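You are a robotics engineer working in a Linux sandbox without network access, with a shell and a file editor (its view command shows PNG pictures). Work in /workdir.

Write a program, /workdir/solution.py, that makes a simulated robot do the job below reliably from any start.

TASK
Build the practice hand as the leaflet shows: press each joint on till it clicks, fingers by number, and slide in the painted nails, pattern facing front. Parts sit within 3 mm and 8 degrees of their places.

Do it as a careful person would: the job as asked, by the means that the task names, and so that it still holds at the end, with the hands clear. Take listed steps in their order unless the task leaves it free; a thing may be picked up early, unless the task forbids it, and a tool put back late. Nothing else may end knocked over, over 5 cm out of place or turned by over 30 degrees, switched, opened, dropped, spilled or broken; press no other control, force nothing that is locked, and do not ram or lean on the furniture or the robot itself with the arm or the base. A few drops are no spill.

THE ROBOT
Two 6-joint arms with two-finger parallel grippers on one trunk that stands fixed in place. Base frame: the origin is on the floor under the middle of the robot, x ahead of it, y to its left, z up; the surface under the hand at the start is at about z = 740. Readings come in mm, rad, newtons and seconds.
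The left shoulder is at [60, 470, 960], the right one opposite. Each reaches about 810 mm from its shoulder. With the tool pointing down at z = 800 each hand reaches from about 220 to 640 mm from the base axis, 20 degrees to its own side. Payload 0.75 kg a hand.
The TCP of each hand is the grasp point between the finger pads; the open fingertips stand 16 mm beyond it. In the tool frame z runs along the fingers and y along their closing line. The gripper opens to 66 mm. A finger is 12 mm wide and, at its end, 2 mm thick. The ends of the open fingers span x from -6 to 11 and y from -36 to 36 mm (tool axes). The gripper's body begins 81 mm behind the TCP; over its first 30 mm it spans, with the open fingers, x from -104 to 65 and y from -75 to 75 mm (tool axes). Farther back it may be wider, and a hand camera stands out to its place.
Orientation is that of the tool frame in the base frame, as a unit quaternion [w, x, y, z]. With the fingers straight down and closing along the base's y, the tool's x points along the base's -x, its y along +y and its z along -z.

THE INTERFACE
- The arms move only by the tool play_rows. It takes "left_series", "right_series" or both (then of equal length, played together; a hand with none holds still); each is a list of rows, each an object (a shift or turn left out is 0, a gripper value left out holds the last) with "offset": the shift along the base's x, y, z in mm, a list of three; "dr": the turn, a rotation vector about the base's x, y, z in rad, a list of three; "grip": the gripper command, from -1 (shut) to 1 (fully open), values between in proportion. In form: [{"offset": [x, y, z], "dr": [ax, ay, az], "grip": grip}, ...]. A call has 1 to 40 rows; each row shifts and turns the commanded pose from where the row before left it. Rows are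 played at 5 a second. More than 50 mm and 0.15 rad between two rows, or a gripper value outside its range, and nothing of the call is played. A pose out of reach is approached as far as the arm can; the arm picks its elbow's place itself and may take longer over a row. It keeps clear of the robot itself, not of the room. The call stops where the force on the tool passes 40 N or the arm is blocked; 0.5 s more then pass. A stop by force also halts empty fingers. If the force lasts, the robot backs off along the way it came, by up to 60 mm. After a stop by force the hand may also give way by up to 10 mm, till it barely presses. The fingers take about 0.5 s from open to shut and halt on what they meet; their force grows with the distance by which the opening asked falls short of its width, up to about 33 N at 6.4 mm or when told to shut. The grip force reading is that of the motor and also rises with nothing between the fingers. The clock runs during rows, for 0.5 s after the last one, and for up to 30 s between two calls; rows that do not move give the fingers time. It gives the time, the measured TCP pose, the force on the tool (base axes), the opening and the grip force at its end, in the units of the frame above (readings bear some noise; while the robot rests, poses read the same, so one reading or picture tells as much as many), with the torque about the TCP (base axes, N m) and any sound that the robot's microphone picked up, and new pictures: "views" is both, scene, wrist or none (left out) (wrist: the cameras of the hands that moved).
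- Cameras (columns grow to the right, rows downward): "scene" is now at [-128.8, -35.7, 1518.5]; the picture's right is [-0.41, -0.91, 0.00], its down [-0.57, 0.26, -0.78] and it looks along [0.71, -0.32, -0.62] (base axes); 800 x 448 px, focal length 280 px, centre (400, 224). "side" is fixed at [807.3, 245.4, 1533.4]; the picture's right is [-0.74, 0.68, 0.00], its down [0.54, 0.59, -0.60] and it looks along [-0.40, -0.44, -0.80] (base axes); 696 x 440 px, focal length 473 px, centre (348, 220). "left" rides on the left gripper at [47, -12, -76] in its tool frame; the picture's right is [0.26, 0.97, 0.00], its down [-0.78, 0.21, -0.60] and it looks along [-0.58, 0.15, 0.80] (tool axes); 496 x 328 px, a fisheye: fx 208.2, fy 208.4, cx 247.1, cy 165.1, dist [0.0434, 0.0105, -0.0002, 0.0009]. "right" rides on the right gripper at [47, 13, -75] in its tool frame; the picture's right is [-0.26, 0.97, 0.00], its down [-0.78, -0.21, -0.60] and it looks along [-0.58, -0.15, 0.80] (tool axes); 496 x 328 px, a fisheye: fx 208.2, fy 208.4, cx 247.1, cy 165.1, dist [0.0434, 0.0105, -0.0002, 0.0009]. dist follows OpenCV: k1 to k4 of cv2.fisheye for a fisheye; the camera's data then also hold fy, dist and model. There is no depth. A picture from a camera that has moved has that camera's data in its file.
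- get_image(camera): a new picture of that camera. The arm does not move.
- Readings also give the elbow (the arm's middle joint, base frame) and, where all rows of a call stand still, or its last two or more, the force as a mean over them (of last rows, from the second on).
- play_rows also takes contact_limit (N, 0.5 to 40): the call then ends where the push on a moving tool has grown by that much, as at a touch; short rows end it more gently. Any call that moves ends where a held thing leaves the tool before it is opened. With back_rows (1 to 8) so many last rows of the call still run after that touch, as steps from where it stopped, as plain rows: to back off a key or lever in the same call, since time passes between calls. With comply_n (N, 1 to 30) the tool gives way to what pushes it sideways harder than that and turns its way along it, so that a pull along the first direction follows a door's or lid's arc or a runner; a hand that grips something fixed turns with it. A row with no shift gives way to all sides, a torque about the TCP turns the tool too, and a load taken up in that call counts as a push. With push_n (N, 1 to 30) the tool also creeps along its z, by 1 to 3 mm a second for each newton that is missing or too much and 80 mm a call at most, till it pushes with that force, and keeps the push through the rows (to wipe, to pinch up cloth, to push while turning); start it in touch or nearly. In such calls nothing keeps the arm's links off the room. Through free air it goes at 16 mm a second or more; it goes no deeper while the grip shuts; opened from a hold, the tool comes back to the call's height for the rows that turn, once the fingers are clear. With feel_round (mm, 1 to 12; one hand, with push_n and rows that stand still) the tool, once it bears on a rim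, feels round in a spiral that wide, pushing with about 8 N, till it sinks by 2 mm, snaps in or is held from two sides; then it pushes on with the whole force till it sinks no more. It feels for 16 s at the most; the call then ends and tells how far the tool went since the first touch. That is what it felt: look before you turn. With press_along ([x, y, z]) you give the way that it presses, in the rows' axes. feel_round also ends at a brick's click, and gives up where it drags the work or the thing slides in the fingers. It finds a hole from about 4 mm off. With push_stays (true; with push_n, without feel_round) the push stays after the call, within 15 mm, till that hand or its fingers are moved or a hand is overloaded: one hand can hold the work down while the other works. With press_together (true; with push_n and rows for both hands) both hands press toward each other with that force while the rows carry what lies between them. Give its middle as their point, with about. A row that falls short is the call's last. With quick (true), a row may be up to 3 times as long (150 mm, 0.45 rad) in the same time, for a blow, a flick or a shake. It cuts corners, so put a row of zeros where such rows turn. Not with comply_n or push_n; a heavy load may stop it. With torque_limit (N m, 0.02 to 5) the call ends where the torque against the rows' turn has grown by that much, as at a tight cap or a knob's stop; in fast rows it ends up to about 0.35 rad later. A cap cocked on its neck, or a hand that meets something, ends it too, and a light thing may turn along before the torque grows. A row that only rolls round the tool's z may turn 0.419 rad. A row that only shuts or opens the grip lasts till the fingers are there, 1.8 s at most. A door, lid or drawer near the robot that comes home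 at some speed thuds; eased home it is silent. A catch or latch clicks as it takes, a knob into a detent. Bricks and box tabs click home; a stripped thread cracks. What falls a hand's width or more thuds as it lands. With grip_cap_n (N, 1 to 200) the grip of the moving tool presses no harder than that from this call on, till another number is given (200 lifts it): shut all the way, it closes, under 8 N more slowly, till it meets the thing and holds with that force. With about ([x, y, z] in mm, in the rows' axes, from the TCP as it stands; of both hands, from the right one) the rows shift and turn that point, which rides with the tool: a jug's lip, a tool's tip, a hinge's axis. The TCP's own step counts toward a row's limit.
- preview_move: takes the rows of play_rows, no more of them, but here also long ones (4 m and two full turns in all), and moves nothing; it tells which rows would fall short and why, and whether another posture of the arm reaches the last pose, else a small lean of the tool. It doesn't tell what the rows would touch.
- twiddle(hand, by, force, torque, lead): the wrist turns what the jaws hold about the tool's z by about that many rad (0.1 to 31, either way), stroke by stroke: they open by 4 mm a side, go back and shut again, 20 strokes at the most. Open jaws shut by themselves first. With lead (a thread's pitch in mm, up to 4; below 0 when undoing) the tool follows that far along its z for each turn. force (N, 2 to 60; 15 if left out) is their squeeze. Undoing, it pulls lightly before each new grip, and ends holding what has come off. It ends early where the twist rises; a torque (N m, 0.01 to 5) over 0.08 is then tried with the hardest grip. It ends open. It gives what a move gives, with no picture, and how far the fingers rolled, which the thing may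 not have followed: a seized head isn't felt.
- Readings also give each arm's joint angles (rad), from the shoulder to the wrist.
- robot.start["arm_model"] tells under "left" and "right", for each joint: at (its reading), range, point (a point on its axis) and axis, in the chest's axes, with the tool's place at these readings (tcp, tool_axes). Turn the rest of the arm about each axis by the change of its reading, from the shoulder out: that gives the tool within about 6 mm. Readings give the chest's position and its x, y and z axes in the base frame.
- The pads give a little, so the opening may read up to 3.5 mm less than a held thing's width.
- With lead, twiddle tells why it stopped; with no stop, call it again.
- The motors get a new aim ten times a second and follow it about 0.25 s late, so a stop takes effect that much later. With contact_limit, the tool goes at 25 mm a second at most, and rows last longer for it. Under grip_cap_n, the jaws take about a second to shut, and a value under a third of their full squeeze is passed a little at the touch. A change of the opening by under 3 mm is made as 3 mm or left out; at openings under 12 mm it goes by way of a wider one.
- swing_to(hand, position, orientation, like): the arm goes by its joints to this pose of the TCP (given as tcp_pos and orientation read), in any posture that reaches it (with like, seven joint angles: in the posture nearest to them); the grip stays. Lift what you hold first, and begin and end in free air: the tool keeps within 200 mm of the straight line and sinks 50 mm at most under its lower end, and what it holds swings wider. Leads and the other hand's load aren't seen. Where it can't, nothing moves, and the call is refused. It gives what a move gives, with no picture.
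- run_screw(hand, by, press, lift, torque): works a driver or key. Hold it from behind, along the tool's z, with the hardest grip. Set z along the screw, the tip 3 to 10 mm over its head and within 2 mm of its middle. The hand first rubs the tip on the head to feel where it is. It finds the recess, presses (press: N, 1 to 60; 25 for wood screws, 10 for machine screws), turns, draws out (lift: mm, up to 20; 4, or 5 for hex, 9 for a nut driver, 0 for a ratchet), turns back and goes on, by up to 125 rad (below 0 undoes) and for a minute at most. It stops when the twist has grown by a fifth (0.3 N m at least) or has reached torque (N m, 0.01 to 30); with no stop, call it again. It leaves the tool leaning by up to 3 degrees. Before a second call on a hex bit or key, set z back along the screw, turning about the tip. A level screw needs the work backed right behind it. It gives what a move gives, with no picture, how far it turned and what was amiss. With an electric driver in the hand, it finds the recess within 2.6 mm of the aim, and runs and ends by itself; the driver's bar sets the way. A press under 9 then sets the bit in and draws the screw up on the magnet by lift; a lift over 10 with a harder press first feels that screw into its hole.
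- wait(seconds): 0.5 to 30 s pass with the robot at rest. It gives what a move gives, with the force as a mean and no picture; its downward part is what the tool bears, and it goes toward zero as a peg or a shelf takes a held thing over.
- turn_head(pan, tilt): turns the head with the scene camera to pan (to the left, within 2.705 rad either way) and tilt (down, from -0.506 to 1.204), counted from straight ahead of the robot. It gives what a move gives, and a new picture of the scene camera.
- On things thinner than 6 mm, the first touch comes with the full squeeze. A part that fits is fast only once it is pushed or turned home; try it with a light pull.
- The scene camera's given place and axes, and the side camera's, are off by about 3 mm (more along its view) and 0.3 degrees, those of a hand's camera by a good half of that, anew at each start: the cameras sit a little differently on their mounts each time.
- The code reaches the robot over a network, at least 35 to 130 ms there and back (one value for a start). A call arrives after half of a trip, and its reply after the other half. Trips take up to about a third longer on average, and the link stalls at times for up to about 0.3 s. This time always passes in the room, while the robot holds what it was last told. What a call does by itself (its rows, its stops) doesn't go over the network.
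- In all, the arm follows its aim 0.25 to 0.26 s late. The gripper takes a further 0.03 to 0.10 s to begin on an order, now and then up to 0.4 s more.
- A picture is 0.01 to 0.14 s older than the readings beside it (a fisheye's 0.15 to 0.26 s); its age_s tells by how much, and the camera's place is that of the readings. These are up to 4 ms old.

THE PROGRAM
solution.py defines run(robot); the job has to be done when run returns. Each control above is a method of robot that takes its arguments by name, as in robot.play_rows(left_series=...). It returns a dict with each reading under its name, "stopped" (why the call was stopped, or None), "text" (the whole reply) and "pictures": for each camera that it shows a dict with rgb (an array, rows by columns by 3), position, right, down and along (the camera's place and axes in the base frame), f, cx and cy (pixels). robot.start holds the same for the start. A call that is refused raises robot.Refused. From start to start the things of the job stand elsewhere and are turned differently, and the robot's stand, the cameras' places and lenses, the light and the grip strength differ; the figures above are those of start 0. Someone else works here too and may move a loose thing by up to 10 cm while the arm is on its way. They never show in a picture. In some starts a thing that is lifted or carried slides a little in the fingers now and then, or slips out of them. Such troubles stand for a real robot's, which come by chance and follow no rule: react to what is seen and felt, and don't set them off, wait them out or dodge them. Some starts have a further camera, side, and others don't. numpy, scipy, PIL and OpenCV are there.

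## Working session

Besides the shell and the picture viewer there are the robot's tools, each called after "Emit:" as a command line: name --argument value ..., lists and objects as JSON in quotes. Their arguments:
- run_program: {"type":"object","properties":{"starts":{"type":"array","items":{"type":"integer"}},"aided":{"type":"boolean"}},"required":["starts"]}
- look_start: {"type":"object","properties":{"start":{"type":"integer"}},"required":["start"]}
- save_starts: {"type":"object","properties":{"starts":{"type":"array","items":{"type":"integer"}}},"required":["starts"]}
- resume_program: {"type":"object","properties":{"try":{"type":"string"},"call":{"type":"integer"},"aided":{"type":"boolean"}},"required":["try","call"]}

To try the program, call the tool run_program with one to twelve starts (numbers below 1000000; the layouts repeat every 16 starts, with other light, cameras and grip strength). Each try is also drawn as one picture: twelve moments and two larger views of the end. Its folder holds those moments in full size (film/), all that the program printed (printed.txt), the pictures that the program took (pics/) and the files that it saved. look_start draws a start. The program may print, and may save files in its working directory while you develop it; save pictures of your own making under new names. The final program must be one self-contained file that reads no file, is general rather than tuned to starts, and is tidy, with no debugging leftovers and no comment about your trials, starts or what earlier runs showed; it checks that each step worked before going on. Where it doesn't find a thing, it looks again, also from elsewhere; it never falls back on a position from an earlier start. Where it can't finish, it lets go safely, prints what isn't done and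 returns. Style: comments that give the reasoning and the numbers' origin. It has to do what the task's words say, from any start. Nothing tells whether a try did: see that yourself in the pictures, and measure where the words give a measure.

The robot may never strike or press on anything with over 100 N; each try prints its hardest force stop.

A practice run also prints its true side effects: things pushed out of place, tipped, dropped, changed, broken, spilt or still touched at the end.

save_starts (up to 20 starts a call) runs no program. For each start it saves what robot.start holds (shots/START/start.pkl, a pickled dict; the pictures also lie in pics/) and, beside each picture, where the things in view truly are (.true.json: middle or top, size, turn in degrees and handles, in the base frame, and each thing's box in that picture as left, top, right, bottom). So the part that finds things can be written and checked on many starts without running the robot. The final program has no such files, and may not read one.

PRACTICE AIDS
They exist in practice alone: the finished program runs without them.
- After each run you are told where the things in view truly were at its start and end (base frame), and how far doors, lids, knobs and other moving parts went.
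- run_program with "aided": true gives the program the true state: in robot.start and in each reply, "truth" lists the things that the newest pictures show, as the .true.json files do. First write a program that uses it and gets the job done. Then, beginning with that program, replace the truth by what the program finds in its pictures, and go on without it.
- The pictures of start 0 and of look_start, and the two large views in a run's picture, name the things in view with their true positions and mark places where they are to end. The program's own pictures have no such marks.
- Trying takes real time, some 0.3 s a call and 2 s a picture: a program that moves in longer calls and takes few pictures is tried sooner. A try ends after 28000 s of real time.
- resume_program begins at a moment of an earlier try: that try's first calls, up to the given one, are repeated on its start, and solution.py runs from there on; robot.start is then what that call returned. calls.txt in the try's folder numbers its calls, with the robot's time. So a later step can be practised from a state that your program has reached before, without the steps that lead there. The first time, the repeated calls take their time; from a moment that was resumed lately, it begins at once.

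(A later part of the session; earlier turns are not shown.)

```bash
cd /workdir && cat src/g_finding.py
```

```text
# ---------------------------------------------------------------- finding things

FOUND = 0.55    # a thing is where it is thought to be if this share of its outline lies on edges


def find_board(view, board, stand):
    """Places the board where its four sides and its stand are darker inside than outside; tells if it fits there."""
    pitch = 5.
    x, y = grid(np.arange(150, 900, pitch), np.arange(-700, 700, pitch))
    pixels = view.pixels(np.c_[x, y, np.full(len(x), TABLE + BOARD_THICKNESS)]).astype(np.float32).reshape(150, -1, 2)
    light = np.log(10 + cv2.remap(view.image.mean(2), pixels, None, cv2.INTER_LINEAR, borderMode=cv2.BORDER_REPLICATE))
    u, v = grid(*[np.arange(-70, 71) * pitch] * 2)
    in_reach = (np.abs(x - 500) < 200) & (np.abs(y) < 300)    # of both hands
    best = (-np.inf,)
    for yaw in rad(np.arange(-130, -49, 2.5)):    # it faces the robot, give or take 40 degrees
        along, across, _ = apply(turn(Z, -yaw), np.c_[u, v, 0 * u]).T
        rims = [(np.hypot(u, v) - 58, True)] + [rim for sign in (1, -1) for rim in (
            (sign * along - 300, np.abs(across) < 105), (sign * across - 105, np.abs(along) < 300))]
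        score = 0
        for outside, span in rims:
            light_band, dark_band = (span & (np.abs(outside - middle) < 8) for middle in (8, -8))
            kernel = light_band / light_band.sum() - dark_band / dark_band.sum()
            score += np.minimum(cv2.filter2D(light, -1, kernel.reshape(141, 141)), 0.3).ravel() * in_reach
        best = max(best, (score.max(), x[score.argmax()], y[score.argmax()], yaw))
    board.pose = shift(best[1], best[2], TABLE + BOARD_THICKNESS) @ turn(Z, best[3])
    return Fit([view], [board, stand], {board: sliding(10, 5)}, (4, 3, 2)).share() > FOUND


class Sight(View):
    """A view that is kept to find things in: its camera and the jaws stay where they were."""
    STRIDE = 2    # px between the rays that tell what is hidden

    def __init__(self, view, fixtures, jaws, tints):
        vars(self).update(vars(view))
        self.frame = Frame(view.frame.world())
        self.fixtures = self.bodies = fixtures + [Frame(jaw.world(), None, jaw.shapes) for jaw in jaws]
        self.size = self.image[::self.STRIDE, ::self.STRIDE].shape[:2]
        pixels = self.STRIDE * np.stack(grid(*map(np.arange, self.size))[::-1], 1).astype(float)
        self.beams = self.rays(pixels)
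        self.depth, paint, _ = self.cast(self.beams)
        self.depth[~self.inside(pixels) | self.grown(paint == INK['robot'], 3)] = 0
        # The board's own colour tells the tint of light and camera; tints holds that of its first pictures.
        self.hue = hue_of(cv2.GaussianBlur(self.image, (0, 0), 0.8))
        on_board = self.hue[::self.STRIDE, ::self.STRIDE].reshape(-1, 2)[(paint == INK['board']) & (self.depth > 0)]
        if len(tints) < 5 and len(on_board) > 300:
            tints.append(np.median(on_board, axis=0) - HUES['board'])
        self.tint = np.median(tints, axis=0) if tints else self.tint
        self.hue -= self.tint

    def grown(self, mask, by):
        return cv2.dilate(np.uint8(mask).reshape(self.size), np.ones((2 * by + 1,) * 2)).ravel() > 0

    def covered(self, bodies):
        return self.grown(self.cast(self.beams, bodies)[2] >= 0, 1)

    def sample(self, points):
        """For points in space: the hue seen there, the ray's number and a weight, which is 0 where hidden."""
        local = apply(inv(self.frame.world()), points)
        distance = norm(local, axis=1)
        column, row = np.clip(np.round(self.project(local)), 0, np.array(self.image.shape[1::-1]) - 1).astype(int).T
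        beam = row // self.STRIDE * self.size[1] + column // self.STRIDE
        weight = (self.depth[beam] > distance - 3) * (local[:, Z] > 0) * np.minimum(self.focal[0] / distance, 1)
        return self.hue[row, column], beam.astype(np.int32), weight.astype(np.float32)


def ground(board, places):
    """The height of board or table at some places."""
    local = apply(inv(board.world()), np.c_[places, np.zeros(len(places))])
    return TABLE + BOARD_THICKNESS * (np.abs(local[:, :2]) < (300, 105)).all(1)


def clutter(sights, board, parts):
    """The height of what else stands on the table, for the cells of a relief.

    A column rises till some sight looks through it at something with about the table's hue.
    """
    places = Relief.places().reshape(Relief.SIZE + (2,))[2::5, 2::5]
    size, places = places.shape[:2], places.reshape(-1, 2)
    plain = []
    for sight in sights:
        hues = cv2.blur(sight.hue, (3, 3))[::sight.STRIDE, ::sight.STRIDE]
        # Where two colours meet they blend to grey, so the coloured patches are widened.
        coloured = sight.grown(norm(hues - HUES['table'], axis=2) > 0.11, 1)
        plain.append(~coloured & ~sight.covered(parts))
    off_kit = np.min([norm(places - part.middle()[:2], axis=1) - part.length / 2 for part in parts], 0)
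    rising, tops = np.nonzero((ground(board, places) == TABLE) & (off_kit > 12))[0], np.full(len(places), TABLE)
    for z in TABLE + np.arange(4, 115, 6):
        samples = [sight.sample(np.c_[places[rising], np.full(len(rising), z)]) for sight in sights]
        rising = rising[sum(weight * mask[beam] for (_, beam, weight), mask in zip(samples, plain)) < 0.45]
        tops[rising] = z + 8
    tops = cv2.morphologyEx(tops.reshape(size), cv2.MORPH_OPEN, np.ones((3, 3)))
    return np.kron(cv2.dilate(tops, np.ones((3, 3))), np.ones((5, 5)))


def nails_in_rack(sights, board):
    """The number of the nail in each slot, by colour; the one without a colour is the thumb's."""
    x, z = grid((-3, 0, 3), (18, 24, 30))
    votes = np.zeros((len(RACK_SLOTS), 6))
    for sight, (k, slot) in itertools.product(sights, enumerate(RACK_SLOTS)):
        hues, _, weight = sight.sample(apply(board.world(), np.c_[x, 0 * x, z] + slot))
        votes[k, 2:] += [weight @ shows(hues, HUES[COLOUR[n]]) for n in (2, 3, 4, 5)]
    return max(itertools.permutations(COLOUR), key=lambda order: votes[range(5), order].sum())


def leeway(pose, mm, degrees, propped):
    """What is known of a resting part; a lying one may be propped up on something by so many mm."""
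    if abs(pose[Z, Z]) > 0.7:
        return spread((mm, mm, 0.5), (1, 1, degrees), pose)
    return spread((mm, mm, propped), degrees, pose)


def holder_under(board, place):
    """The pose of the keyed holder that is at a place, if there is one."""
    return next((pose for pose in board.world() @ shift(*np.transpose(HOLDERS)) if norm(pose[:3, 3] - place) < 5), None)


def fit_guess(views, part, pose, prior, reaches=(6, 4, 3, 2), search=0):
    """Fits a part from a guess. The camera of a kept sight may be a millimetre off, which mustn't count against it."""
    part.pose = pose
    cameras = {view.frame: view.frame.pose for view in views if isinstance(view, Sight)}
    fit = Fit(views, [part], {part: prior, **dict.fromkeys(cameras, spread(0.7, 0.01))}, reaches, search)
    for camera, was in cameras.items():
        camera.pose = was
    return fit


def upside_down(view, cuff):
    """Whether the cuff's pose has its ends the wrong way round, as far as a view tells.

    They look alike, but at its foot the hole has a chamfer, which is a fifth darker than the face round it.
    """
    eye = apply(inv(cuff.world()), view.frame.world()[:3, 3])
    end = cuff.length * (eye[Z] > 0)
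    light = []
    for outside in (1, 4):
        corners = dovetail(*CUFF_HOLE, end, inset=-outside)
        ring = np.linspace(corners, np.roll(corners, 1, 0), 12)[2:-2].reshape(-1, 3)
        pixels = view.pixels(apply(cuff.world(), ring)).astype(np.float32)
        light.append(cv2.remap(view.image.mean(2), pixels[None], None, cv2.INTER_LINEAR) + 5)
    return abs(unit(eye - end * UP)[Z]) > 0.4 and (np.median(light[0] / light[1]) < 0.9) == (end > 0)


class Search:
    """Looks for loose parts of one paint: first where all sights agree on its colour, then by their outlines."""
    CELL, YAWS = 2., rad(np.arange(0, 360, 10))
    RESTS = 2                            # standing and lying
    LEVELS, SWELL = (8., 24., 40.), 0    # heights over the ground at which colours are compared; mm added to a part
    DEMANDS = 0.7, 0.55                  # labels and pegs break up the paint, so less is asked in the end

    def __init__(self, sights, board, stand, known, paint):
        self.sights, self.board, self.stand, self.known, self.paint = sights, board, stand, list(known), paint
        axes = np.arange(230, 800, self.CELL), np.arange(-520, 420, self.CELL)    # the table within reach
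        self.size, self.places = tuple(map(len, axes)), np.stack(grid(*axes), 1)
        self.ground = self.heights()
        points = np.vstack([np.c_[self.places, self.ground + level] for level in self.LEVELS])
        self.samples = [self.sample(sight, points) for sight in sights]
        self.spent = np.zeros(len(points), bool)
        self.explain(self.known)

    def heights(self):
        return ground(self.board, self.places) + 17 * (norm(self.places - self.stand.world()[:2, 3], axis=1) < 55)

    def sample(self, sight, points):
        hues, beam, weight = sight.sample(points)
        return shows(hues, HUES[self.paint]), beam, weight

    def explain(self, parts):
        """What these parts cover in the pictures says nothing about others."""
        for sight, (_, beam, weight) in zip(self.sights, self.samples):
            weight[sight.covered(parts)[beam]] = 0

    def stencil(self, part, pose):
        """The cells that a resting part fills, level by level."""
        steps = np.arange(-(part.length // 4 + 22), part.length // 4 + 23) * self.CELL
        z, x, y = grid(self.LEVELS, steps, steps)
        points = apply(inv(pose), np.c_[x, y, z])
        filled = np.zeros(len(points), bool)
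        for solid in part.solids:
            near = np.nonzero(norm(points - solid.middle, axis=1) < solid.radius)[0]
            filled[near] |= (solid.distance(points[near]) < self.SWELL) & (solid.paint == part.solids[0].paint)
        return filled.reshape(len(self.LEVELS), len(steps), -1).astype(np.float32)

    def guesses(self, stencils, demand):
        """Parts and poses whose stencils fit the best spot about equally well.

        A cell counts for a part where more than the share demand of the sights shows the paint.
        """
        agreed = sum(weight * (shown - demand) for shown, _, weight in self.samples) / (
            sum(weight for _, _, weight in self.samples) + 0.5)
        agreed = np.where(self.spent, -0.3, agreed).astype(np.float32).reshape((-1,) + self.size)
        scores = np.zeros((len(stencils), len(self.places)), np.float32)
        for row, (*_, stencil) in zip(scores, stencils):
            for layer, cells in zip(agreed, stencil / np.sqrt(stencil.sum())):
                if cells.any():
                    row += cv2.filter2D(layer, -1, cells, borderType=cv2.BORDER_CONSTANT).ravel()
        spot = self.places[scores.max(0).argmax()]
        near = np.nonzero(norm(self.places - spot, axis=1) < 12)[0]
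        scores, best = scores[:, near], {}
        for (part, rest, yaw, _), row in zip(stencils, scores):
            if row.max() > max(0.8, 0.75 * scores.max(), best.get((part, rest), (0,))[0]):
                best[part, rest] = row.max(), near[row.argmax()], yaw
        return spot, [(part, rest, cell, yaw) for (part, rest), (_, cell, yaw) in best.items()]

    def poses(self, part, rest, cell, yaw):
        """A blob doesn't tell which way round a part is, unless it stands on a keyed holder."""
        at = shift(*self.places[cell], self.ground[cell])
        if rest:
            return [at @ turn(Z, yaw + half) @ part.rests()[rest] @ roll
                    for half in (0, np.pi) for roll in part.rolls()]
        if not part.round:
            return [at @ turn(Z, yaw + half) for half in (0, np.pi)]
        holder = holder_under(self.board, at[:3, 3])
        return at @ turn(Z, self.YAWS[::4]) if holder is None else [holder]

    def judge(self, part, pose):
        """Fits a guess to the nearest sights; its merit is the outline that is found less that which isn't."""
        part.parent, part.pose = None, pose
        for sight in self.sights:
            sight.bodies = sight.fixtures + self.known + [part]
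        clear = [-sight.sample(part.middle()[None] + 3 * UP)[2][0] for sight in self.sights]
        sights = [self.sights[k] for k in np.argsort(clear)[:7]]
        degrees = 8 if holder_under(self.board, pose[:3, 3]) is None else 2
        if part.kind == 'palm' and part.lying():    # it is so large that it mostly lies propped up on something
            fit_guess(sights, part, pose, leeway(pose, 10, 20, 10), (24, 16, 12, 8))
        fit = fit_guess(sights, part, part.pose, leeway(part.pose, 3, degrees, 1.5), (5, 3, 2))
        return fit.merit(), fit.share(), part.pose

    def readings(self, guesses):
        """Merit, share and pose of the best fit of each part that a spot may be."""
        judged = [(*self.judge(part, pose), part) for part, *guess in guesses for pose in self.poses(part, *guess)]
        for _ in range(2):
            _, share, pose, best = max(judged, key=lambda entry: entry[0])
            # A blob is drawn aside by things of a like colour, and doesn't show that a part is propped
            # up; so each lying part starts again from either end of the best fit.
            if best.round and abs(pose[Z, Z]) < 0.7 and share > 0.45:
                ends = pose, pose @ shift(z=best.trunk) @ turn(X, np.pi)
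                judged += [(*self.judge(part, end @ roll), part) for part, rest, *_ in guesses if rest
                           for end in ends for roll in part.rolls()]
            if share > 0.75:
                break
        return {entry[3].name: entry[:3] for entry in sorted(judged, key=lambda entry: entry[0])}

    def rolled(self, part, pose):
        """A lying part may be rolled to one side, though it seldom is; face up, it would show its label or slot."""
        judged = [self.judge(part, pose @ turn(Z, roll)) for roll in rad(np.arange(0, 360, 45))]
        odds = np.interp([pose[Z, Y] for _, _, pose in judged], (-1, -0.85, 0.85, 1), (8, 0, 0, 25))
        return judged[np.argmax(odds + [merit for merit, _, _ in judged])][2]

    def find(self, wanted):
        """Gives poses to the wanted parts that it finds and returns these.

        A thumb looks much like a tip, and fingers differ by 4 mm; so the spots are shared out once all are known.
        """
        kinds, spots = {part.name: part for part in wanted}, []
        stencils = [(part, rest, yaw, self.stencil(part, turn(Z, yaw) @ part.rests()[rest]))
                    for part in kinds.values() for rest in range(self.RESTS)
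                    for yaw in self.YAWS[:36 if part.kind == 'palm' else 18 if rest or not part.round else 1]]
        for demand in np.repeat(self.DEMANDS, (len(wanted) + 1, 4)):
            spot, guesses = self.guesses(stencils, demand)
            if not guesses:
                continue
            readings = self.readings(guesses)
            self.told(spot, readings)    # DEV
            name, (_, share, pose) = max(readings.items(), key=lambda item: item[1][0])
            if share > FOUND:
                spots.append((readings, Frame(pose, None, kinds[name].shapes)))
                if len(spots) == len(wanted):
                    break
                self.known.append(spots[-1][1])
                self.explain(self.known[-1:])
            self.spent |= np.tile(norm(self.places - spot, axis=1) < (10 if share > 0.35 else 30), len(self.LEVELS))
        merits = np.reshape([[readings.get(part.name, (-300,))[0] for part in wanted] for readings, _ in spots],
                            (-1, len(wanted)))
        self.merits = merits    # DEV
        found = []
        for row, column in zip(*linear_sum_assignment(merits, maximize=True)):
            (readings, stand_in), part = spots[row], wanted[column]
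            _, share, pose = readings.get(part.name, (0, 0, None))
            if share > FOUND:
                self.known = [body for body in self.known if body is not stand_in]
                part.pose = self.rolled(part, pose) if part.round and abs(pose[Z, Z]) < 0.7 else pose
                self.known.append(part)
                found.append(part)
        return found

    def told(self, spot, judged): pass    # DEV


class PalmSearch(Search):
    """The same for a palm that may have fallen: lying, it turns a flat face to the light, so glare counts half."""
    RESTS = 3    # its thumb tells face up from face down

    def sample(self, sight, points):
        hues, beam, weight = sight.sample(points)
        glare = glossed(hues)
        return shows(hues, HUES[self.paint]) | glare, beam, weight * (1 - 0.5 * glare)


class NailSearch(Search):
    """The same for a nail: it lies flat, perhaps on the rack, unless it has dropped into a slot."""
    LEVELS, SWELL, DEMANDS = (1.,), 1., (0.45, 0.25)    # pattern and gloss hide much of its colour

    def within(self, frame, middle, half_size):
        local = apply(inv(frame.world()), np.c_[self.places, np.zeros(len(self.places))])
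        return (np.abs(local[:, :2] - middle) < half_size).all(1)

    def heights(self):
        return super().heights() + 11.6 * self.within(self.board, (190, 63), (97, 10))

    def sample(self, sight, points):
        if self.paint in HUES:
            return super().sample(sight, points)
        # The thumb's nail has no colour, but only the rack, the stand's lettering and the leaflet are as light.
        white = (self.within(self.board, (190, 63), (101, 14)) | self.within(self.stand, (0, -42), (20, 8))
                 | self.within(self.board, (0, 400), (600, 260)))
        hues, beam, weight = sight.sample(points)
        light = np.uint8(sight.image[::sight.STRIDE, ::sight.STRIDE].mean(2))
        lighter = (light > 1.08 * cv2.medianBlur(light, 21)).ravel()[beam]
        return lighter & (norm(hues, axis=1) < 0.12) & ~white, beam, weight

    def find(self, wanted):
        (nail,), last = wanted, wanted[0].pose
        slots = [self.board.pose @ shift(*slot) for slot in RACK_SLOTS] + [
            part.world() @ POCKET for part in self.known if part.kind == 'tip' and part.parent]
        for slot in slots:
            if norm(slot[:3, 3] - last[:3, 3]) < 35:
                merit, share, _ = self.judge(nail, slot @ turn(Z, np.pi * (slot[:3, Y] @ last[:3, Y] < 0)))
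                if share > 0.62 and merit > 4:
                    return wanted
        for solid in nail.solids:    # lying, the grey one catches the light
            solid.paint = INK[nail.paint.replace('grey', 'white')]
        if self.paint not in HUES:    # much else is light, and it can't have got far
            self.spent |= norm(self.places - last[:2, 3], axis=1) > 180
        found = super().find(wanted)
        nail.pose = nail.pose if found else last
        return found
```

```bash
cd /workdir && cat runs/077_start129/printed.txt | head -60; echo ------; cat runs/077_start125/printed.txt | head -80
```

```text
Trouble: the finger 2 lies askew in the jaws
Trouble: the finger 2 is not where it was
Trouble: the finger 2 is not where it was
Trouble: the finger 2 was not found
Trouble: the finger 2 was not found
Trouble: the finger 2 was not found
Trouble: the finger 2 was not found
Trouble: the finger 2 was not found
Trouble: the finger 2 was not found
Trouble: the finger 2 was not found
Trouble: the finger 2 was not found
Trouble: the finger 2 was not found
Trouble: the finger 2 could not be put on
Not done: finger 2, finger 3, finger 4, finger 5, tip 1, tip 5, tip 2, tip 4, tip 3, nail 1, nail 2, nail 4, nail 3, nail 5
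------
Trouble: the tip has slid through the jaws
Trouble: the tip has slid through the jaws
Trouble: the tip did not go home
Trouble: the tip has slid through the jaws
Trouble: the tip did not go home
Trouble: the tip has slid through the jaws
Trouble: the tip did not go home
Trouble: the tip has slid through the jaws
Trouble: the tip did not go home
Trouble: the tip has slid through the jaws
Trouble: the right hand was stopped: stopped in row 4 (right hand): the held thing left the tool; the commanded pose is now the measured one
Trouble: the tip 5 could not be put on
Not done: tip 5, tip 2, tip 4, tip 3, nail 1, nail 2, nail 4, nail 3, nail 5
```

```bash
cd /workdir && cat src/j_hands.py
```

```text
# ---------------------------------------------------------------- taking and putting down

LOOKING_HEIGHT = 35.    # over a grasp: the jaws are still clear of the part, and the camera has it in view
# Places on the bare table between the robot and the board where a part may be put down, best first.
SPOTS = [(x, y) for y in (-60, 25, -145, 110, -230, 195, -315, 280) for x in (390, 335)]


class Joint:
    """A part's place in the hand: its seat on an earlier part, and how high over it it starts to slide on."""

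    def __init__(self, kind, number, onto, seat, entry, final=True):
        self.kind, self.number, self.onto, self.seat, self.entry = kind, number, onto, seat, entry
        self.final = final    # rather than a place to stand a nail in meanwhile
        self.name = kind + (' %d' % number if number else '')
        self.snaps = kind not in ('cuff', 'nail')
        self.part = None    # once it is on
        self.misses = 0     # how often a part hasn't gone on though it looked in line
        self.slides = 0     # how often one has slid through the jaws in the push

    def base(self):
        return self.onto.part if isinstance(self.onto, Joint) else self.onto

    def world(self):
        return (self.base() or self.onto).world() @ self.seat

    def takes(self, part):
        return part.kind == self.kind and part.number in (0, self.number)


class Hands(Scout):
    """What the hands do with one part."""

    def holder(self, part):
        return next((arm for arm in self.arms if part.parent is arm.tool), None)

    def look_for(self, part, arm, earlier=()):
        """Makes sure that nothing near the hand has been moved; fits the part, if one is given, to the picture."""
        view, count = self.look(arm), len(self.parts)
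        sight = self.sight(view, arm.tints)
        self.check_loose(sight)
        if part in self.loose() and not self.locate_resting(view, part, earlier):
            self.lose(part)
        if len(self.parts) < count:
            raise Trouble('the %s is not where it was' % self.missing[-1].name)
        return sight

    def reach_for(self, part, arm, grasp, relief, sights):
        """Brings the open jaws round a part, unless a close look shows that it lies otherwise than was planned for."""
        planned, opening = part.world() @ grasp['pose'][0], grasp['opening'][0]

        def cost(tool):
            return holding_cost(arm, tool[None] @ inv(grasp['pose']), grasp, relief)[0, 0]

        def revised():
            before = part.world()
            sights.append(self.look_for(part, arm, sights))
            roll = untwist(inv(before) @ part.world())[5]
            if part.round and part.lying() and (abs(roll) < 0.45 or grasp['makeshift']):    # the jaws stay level
                grasp['pose'] = turn(Z, -roll) @ grasp['pose']
            tool = part.world() @ grasp['pose'][0]
            if cost(tool) < cost(planned) + 2.5 and norm(step_between(planned, tool)[3:]) < 0.5:
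                return tool
            note('replan', cost(planned), cost(tool), step_between(planned, tool))    # DEV

        goal, off = planned, step_between(arm.tool.pose, shift(z=LOOKING_HEIGHT) @ planned)
        # If the part has just been seen from here, another look would only add noise.
        just_seen = sights and norm(off[:3]) < 25 and norm(off[3:]) < 0.3
        if not just_seen:
            self.travel(arm, planned, LOOKING_HEIGHT)
            if arm.at((0, 0, 0))[Z] > planned[Z, 3] + LOOKING_HEIGHT + 25:
                self.look_for(None, arm)
                arm.glide(shift(z=LOOKING_HEIGHT + 10) @ planned, opening=opening)
            goal = revised()
        tight = goal is not None and cost(goal) >= 1    # then the jaws come down in small steps, after one more look
        if tight:
            arm.glide(shift(z=LOOKING_HEIGHT - 5) @ goal, opening=opening)
            goal = goal if just_seen else revised()
        if goal is None:
            return False
        pads = (PAD_MIDDLE, 0, 10)
        place = apply(goal, pads) + 3.5 * UP * grasp['pinch']    # under a fallen nail the ground is found by touch
        if tight:
            arm.lower(pads, place, 1.5)
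        else:
            arm.glide(shift(z=14) @ goal, opening=opening)
            arm.lower(pads, place, 1.5, (0.45, 0.6, 1))
        note('reached', step_between(goal, arm.tool.pose), arm.force)    # DEV
        if arm.at(pads)[Z] > place[Z] + 5:
            raise Trouble('the jaws were held up over the %s' % part.name)
        return True

    def seize(self, part, plan):
        """Shuts the jaws on a part; their opening tells that it is held."""
        sights = []
        for _ in range(4):
            cost, arm, grasp = plan.first_grasp()
            if not np.isfinite(cost):
                self.doubt_clutter(part)
                raise Trouble('no grasp reaches the %s' % part.name)
            note(part.name, part.middle(), arm.hand, cost, describe(part.world() @ grasp['pose'][0]), grasp['pose'][0][:3, 3], 'makeshift' * int(grasp['makeshift'][0] > 0))    # DEV
            part.shunned.append(grasp['pose'][0])    # should it fail, the next try is another
            if self.reach_for(part, arm, grasp, plan.relief, sights):
                break
            part.shunned.pop()
        else:
            raise Trouble('the %s looks different from every side' % part.name)
        if grasp['pinch']:
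            arm.touch_down((PAD_MIDDLE, 0, 16))
        # Squeezed hard by its edges, a nail springs out; but jaws that drag on the ground may stall short of it.
        for squeeze in (5, 7, 9) if grasp['pinch'] else (FULL_SQUEEZE,):
            arm.grip(0, squeeze)
            if arm.width < grasp['width'][0]:
                break
        note('gripped', arm.width, arm.force)    # DEV
        if not grips(arm, grasp):
            arm.grip(grasp['opening'][0])
            self.lose(part)
            raise Trouble('the jaws missed the %s' % part.name)
        part.attach(arm.tool)
        part.grasp, part.troubles = grasp, 0
        # The jaws bring the part to their middle and set it square to their pads.
        off = untwist(part.pose @ grasp['pose'][0]) * [1, 0, 1, 0, 1, 0]
        part.pose = part.home = twist(off) @ inv(grasp['pose'][0])
        return arm

    def pick(self, part, plan):
        """Takes a part and lifts it; a picture tells how it lies in the jaws."""
        arm = self.seize(part, plan)
        arm.glide(shift(z=22) @ arm.tool.pose)
        self.locate_load([self.look(arm)], part, True)
        note('in hand', untwist(part.pose @ part.grasp['pose'][0]))    # DEV
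        part.revise_grasp()

    def put_down(self, part, arm, place):
        """Sets a part down on the table, after a look at how it lies in the jaws by now."""
        self.travel(arm, place @ inv(part.pose), 20)
        self.locate_load([self.look(arm)], part)
        goal = place @ inv(part.pose)
        arm.glide(shift(z=12) @ goal)
        arm.lower((0, 0, 0), goal[:3, 3] - UP, 5, (0.6, 1))
        note('put', step_between(place, part.world()), arm.force, 'at', apply(place, (0, 0, part.trunk / 2)), describe(goal), 'lying' * int(abs(place[2, 2]) < .7))    # DEV
        self.release(part, arm, place)

    def let_go(self, part, arm):
        """Lays a part on the bare table as it comes, the jaws pointing down; it has to be found anew."""
        tools = shift(*np.transpose(SPOTS), TABLE) @ leaning(0, 0)
        tools = tools[(self.relief([part]).gaps(tools, -UP[None], [50])[0] > 0) & (spare(arm.joints_for(tools)) > 0)]
        reach = max(16, apply(part.pose, part.cloud(4))[:, Z].max())    # the jaws end 16 mm beyond the TCP
        for tool in tools[:4]:
            with contextlib.suppress(NoWay):
                self.put_down(part, arm, shift(z=reach + 3) @ tool @ part.pose)
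                return self.lose(part)
        raise Trouble('there is no place for the %s' % part.name)

    def release(self, part, arm, pose, onto=None):
        """The jaws open only as far as they have to, and leave straight up."""
        part.parent, part.pose, part.home, part.shunned = onto, pose, pose if onto else None, []
        arm.grip(arm.width + JAW_ROOM + 3)
        arm.glide(shift(z=25) @ arm.tool.pose)

    def confirm(self, joint, views):
        """Whether a part is still on its joint. A nail that has left it or ridden up has to be put in anew."""
        part = joint.part
        if part.kind != 'nail':    # its click was heard, and its neighbours hide much of it
            fit = fit_guess(views, part, part.pose, PLAY)
            return fit.hits.sum() > 0.35 * fit.tried.sum() - 10
        fit = fit_guess(views, part, part.pose, spread((0.7, 0.7, 4), (3, 3, 2)))
        seen = sum(fit.matched) > FOUND * len(fit.matched) - 2    # most of the grey nail's edges are faint
        off = untwist(inv(joint.seat) @ part.pose)
        note('confirm', part.name, seen, off, '%d/%d' % (sum(fit.matched), len(fit.matched)))    # DEV
        if not seen or norm(off[:3]) > 2.6 or norm(off[3:]) > rad(7):    # a little within the task's 3 mm and 8 degrees
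            joint.part = part.home = None
            part.attach(None) if seen else self.lose(part)
        return joint.part is not None


# ---------------------------------------------------------------- fitting a part

# Push fits take 5 to 45 N, so the push grows in steps. A cocked part binds, and from about 33 N on it slides in the
# jaws, so it is set straight between these rounds. The last push is swift: the robot stops it past 40 N.
PUSHES = ((6, 12, 18, 24, 29), (12, 24, 29, 33), (12, 24, 52))
# The tips look alike, but each has its catch at the height of its own finger: a shorter finger holds
# it up early, and on a longer one it never clicks. On its own, a push of 4 N stops it this high over its seat.
TIP_CATCH = 6.
# 24 N bring a part at least so far down its peg if it is in line; more would cock one that is not.
IN_LINE = {'finger': 3., 'tip': 5.3}
PLAY = spread(0.3, (1, 1, 3.5))    # of a part on its peg
# What is tried after each miss, by the x, y (mm) and turn (degrees) that are hardest to see. A peg
# draws a part in from 2 mm and 5 degrees off.
ROUND_TRIES = ((0, 0, 0), (0, 0, 0), (0, 0, 7), (0, 0, -7), (0, 0, 0), (0, 0, 14), (0, 0, -14))
FLAT_TRIES = ((0, 0, 0), (0, 0, 0), (1.3, 0, 0), (-1.3, 0, 0), (0, 1.2, 0), (0, -1.2, 0))


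class Fitting:
    """Puts the part that an arm holds onto its joint, while the other hand watches."""

    def __init__(self, hands, part, arm, joint, engaged=False):
        self.hands, self.part, self.arm, self.joint = hands, part, arm, joint
        self.engaged = engaged    # the part was taken as it stood on its peg
        # The height over the seat down to which nothing can touch.
        self.free = joint.entry
        if part.kind == 'tip':
            self.free = max(self.free, max(FINGER_LENGTH.values()) - FINGER_LENGTH[joint.number] + TIP_CATCH + 2)

    def clicked(self):
        return any(arm.clicked for arm in self.hands.arms)

    def foot(self):
        """The part's foot in the axes of the tool."""
        return self.part.pose[:3, 3]

    def place(self):
        """The part's foot in the axes of its seat."""
        return apply(inv(self.joint.world()), self.arm.at(self.foot()))

    def over(self, height):
        """The part's pose so high over its seat; a nail keeps in front of its bed till it is past the tip's crown."""
        tries = ROUND_TRIES if self.part.round else FLAT_TRIES
        x, y, spin = tries[self.joint.misses % len(tries)]
        y -= 1.5 * (self.part.kind == 'nail' and height > self.joint.entry + 4)
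        return self.joint.world() @ shift(x, y, height) @ turn(Z, rad(spin))

    def miss(self, height):
        return step_between(self.part.world(), self.over(height))

    def slid(self):
        """No part gets below its seat, so it has slid in the jaws; a grasp by its top first settles by some 4 mm."""
        return self.joint.snaps and self.place()[Z] < (-5.5 if self.joint.slides > 1 else -1.4)

    def pads(self):
        """The point of the part's axis that lies between the pads, in the axes of the tool."""
        return apply(self.part.pose, (0, 0, apply(inv(self.part.pose), (PAD_MIDDLE, 0, 8))[Z]))

    def look(self, doubt=False):
        """Fits the held part and all that is built to the pictures of both hands."""
        hands, part, arm, watcher = self.hands, self.part, self.arm, self.hands.other(self.arm)
        views = [hands.look(watcher, 2), hands.view(arm)]
        free = {arm.tool: spread(1, 0.3), watcher.tool: spread(0.7, 0.25), hands.stand: hands.stand_may_slide(0.5),
                **dict.fromkeys(hands.assembly()[1:], PLAY)}
        before = arm.tool.pose    # DEV
        Fit(views, hands.landmarks(), free, (6, 4, 3))
        if not hands.locate_load(views, part, doubt):
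            raise Trouble('the %s is not in the jaws as it was' % part.name)
        Fit(views, hands.landmarks() + [part], {**free, part: part.in_jaws(part.pose)}, (3, 2))
        arm.believe()
        part.revise_grasp()
        hands.seen(arm, views, Fit(views, hands.landmarks() + [part], {}, (2,)), before)    # DEV

    def hover(self, doubt):
        """Holds the part upright and turned the right way, well clear of the joint."""
        height = self.free + 16
        for attempt in range(4):
            if attempt or not doubt:
                self.arm.glide(self.over(height) @ inv(self.part.pose))
            self.look(doubt and not attempt)
            miss = self.miss(height)
            note('miss', miss)    # DEV
            if norm(miss[:2]) > 15 or norm(miss[3:]) > rad(25):
                raise Trouble('the %s lies askew in the jaws' % self.part.name)
            if norm(miss[:3]) < 6 and norm(miss[3:]) < rad(2 + attempt / 2):
                break

    def sink(self, height, step):
        """Lets the part down the joint's axis, mending its sideways miss; tells if it got so low.

        It gives up once the aim has gained 9 mm on the tool, which is a push of 4 to 5 N.
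        """
        owed = 0
        while self.place()[Z] > height + 1 and owed < 9 and not self.clicked():
            was = self.place()[Z]
            if not owed and was > self.joint.entry:
                self.arm.brace()
            down = np.clip(was - height, 2, step)
            self.arm.nudge(self.over(was - down)[:3, 3] - self.arm.at(self.foot()), self.foot())
            owed = max(0, owed + down - (was - self.place()[Z]))
            note('to', was - down, self.place(), self.arm.force, 'owed', owed)    # DEV
        return owed < 9

    def engage(self):
        """Brings the part down till it begins to slide on; tells if it did, rather than being another finger's tip."""
        part, arm, entry = self.part, self.arm, self.joint.entry
        self.hands.travel(arm, self.over(self.free + 16) @ inv(part.pose))
        self.hands.look(arm, 2)
        arm.glide(self.over(self.free + 16) @ inv(part.pose))
        self.hands.watch(arm, self.over(entry + 6)[:3, 3])
        for attempt in range(5):
            self.hover(not attempt)
            arm.lower(self.foot(), self.over(self.free + 5.5)[:3, 3], 1.2)
            arm.brace()
            if self.sink(entry + 5.5, 3):
                self.look()
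                miss = self.miss(entry + 5.5)
                note('check', miss)    # DEV
                if norm(miss[:2]) > 3.5 or norm(miss[3:]) > rad(4.5):
                    continue
                # The chamfers draw it in from 2 mm off; the rest is mended on the way.
                if self.sink(entry + 1.5, 2) and self.sink(entry - 2.5, 2):
                    return True
            if self.clicked():
                return True
            self.look()
            aside, height = norm(self.place()[:2]), self.place()[Z]
            note('held up', self.place(), self.miss(height))    # DEV
            # A tip meets its catch soon after the peg's top; if it looks in line there, only a push can tell.
            if height < entry - (0.4 if part.kind == 'tip' and aside < 1 else 1.5):
                return True
            arm.ease(self.pads())
            # A tip that is out of line gets a millimetre past the peg's top; one that stays higher is at its catch.
            if part.kind == 'tip' and (height > entry + 1.5 or attempt and height > entry - 0.3 and aside < 1.5):
                length = FINGER_LENGTH[self.joint.number] + height - TIP_CATCH
                part.made_for = min(FINGER_LENGTH, key=lambda n: abs(FINGER_LENGTH[n] - length))
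                if part.made_for != self.joint.number:
                    break
            self.joint.misses += 1
        arm.glide(shift(z=15) @ arm.tool.pose)
        if part.kind != 'tip':
            raise Trouble('the %s does not line up' % part.name)
        return False

    def push(self, forces):
        """Pushes harder and harder till the part clicks or, if it has no catch, is down; then once more to seat it."""
        arm, snaps = self.arm, self.joint.snaps
        # The push has to point into the stand's foot, or the stand tips over its rim; 28 mm is half its radius.
        middle = self.hands.stand.world()[:3, 3]
        outward = (arm.at(self.pads()) - middle) * [1, 1, 0]
        way = unit(middle + outward * min(1, 28 / (norm(outward) + 1e-9)) - arm.at(self.pads())) if snaps else -UP
        start = arm.at(self.foot())
        try:
            for force in forces:
                strayed = (arm.at(self.foot()) - start) * [1, 1, 0]
                jammed = force > 24 and self.place()[Z] > IN_LINE.get(self.part.kind, np.inf)
                if self.clicked() or jammed or self.slid() or not snaps and self.place()[Z] < 2 or norm(strayed) > 8:
                    break
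                arm.bear(self.pads(), force * way - snaps * strayed)    # 1 N a mm against tipping and sliding
                note('bear', force, self.place(), arm.force, self.miss(0)[3:] * 57.3)    # DEV
            for _ in range(3):
                was = self.place()[Z]
                if was > 1 or not snaps:
                    arm.bear(self.pads(), (14 if snaps else 3) * way)
                    note('seat', self.place(), arm.force)    # DEV
                if was - self.place()[Z] < 1 or self.place()[Z] < -4:
                    break
            arm.ease(self.pads())
        except Stopped:
            pass    # at its force limit the robot backs off by itself

    def press(self):
        """Slides the part the rest of the way and presses it home; tells if it is on."""
        snaps, nail = self.joint.snaps, self.part.kind == 'nail'
        for attempt, forces in enumerate(PUSHES if snaps else [(3, 5, 7) if nail else (3, 6, 9)] * 4):
            if attempt or self.engaged:    # it is set straight first
                self.look()
                note('again', self.miss(0))    # DEV
                self.arm.glide(self.over(max(self.place()[Z], 1) + 1) @ inv(self.part.pose))
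                self.arm.brace()
            self.sink(0, 4 if nail else 7)
            self.push(forces)
            if self.place()[Z] < -4 and not snaps:
                raise Trouble('the %s has gone past its seat' % self.part.name)
            if self.clicked() if snaps else self.place()[Z] < 2.5:
                return True
            if self.slid():    # it is left standing on its peg, to be taken anew
                self.joint.slides += 1
                self.hands.release(self.part, self.arm, self.joint.seat @ shift(z=2), self.joint.base())
                raise Trouble('the %s has slid through the jaws' % self.part.name)
        self.joint.misses += 1
        return False

    def carry_out(self):
        """Tells if the part is on, rather than being another finger's tip."""
        part, joint = self.part, self.joint
        for arm in self.hands.arms:
            arm.clicked = False
        part.grasp['pressing'] += 5 if self.engaged else 2    # should this fail, another grasp comes out cheaper
        if self.engaged:
            self.hands.watch(self.arm, self.over(joint.entry)[:3, 3])
        elif not self.engage():
            part.refused.append(joint.number)
            joint.misses = 0
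            note('REFUSED', part.made_for)    # DEV
            return False
        if not self.press():
            raise Trouble('the %s did not go home' % part.name)
        note('on', joint.name, untwist(inv(joint.world()) @ part.world()), 'click' * self.clicked(), 'meanwhile' * (not joint.final))    # DEV
        if joint.final:
            joint.part = part
            self.hands.release(part, self.arm, joint.seat, joint.base())
        else:
            self.hands.release(part, self.arm, joint.world())
        view = self.hands.look(self.hands.other(self.arm), 3)
        if joint.final and part.kind == 'nail':    # it has no catch, and the jaws may have lifted it
            if not self.hands.confirm(joint, [view, self.hands.look(self.arm)]):
                raise Trouble('the %s has not stayed in' % part.name)
        return True
```

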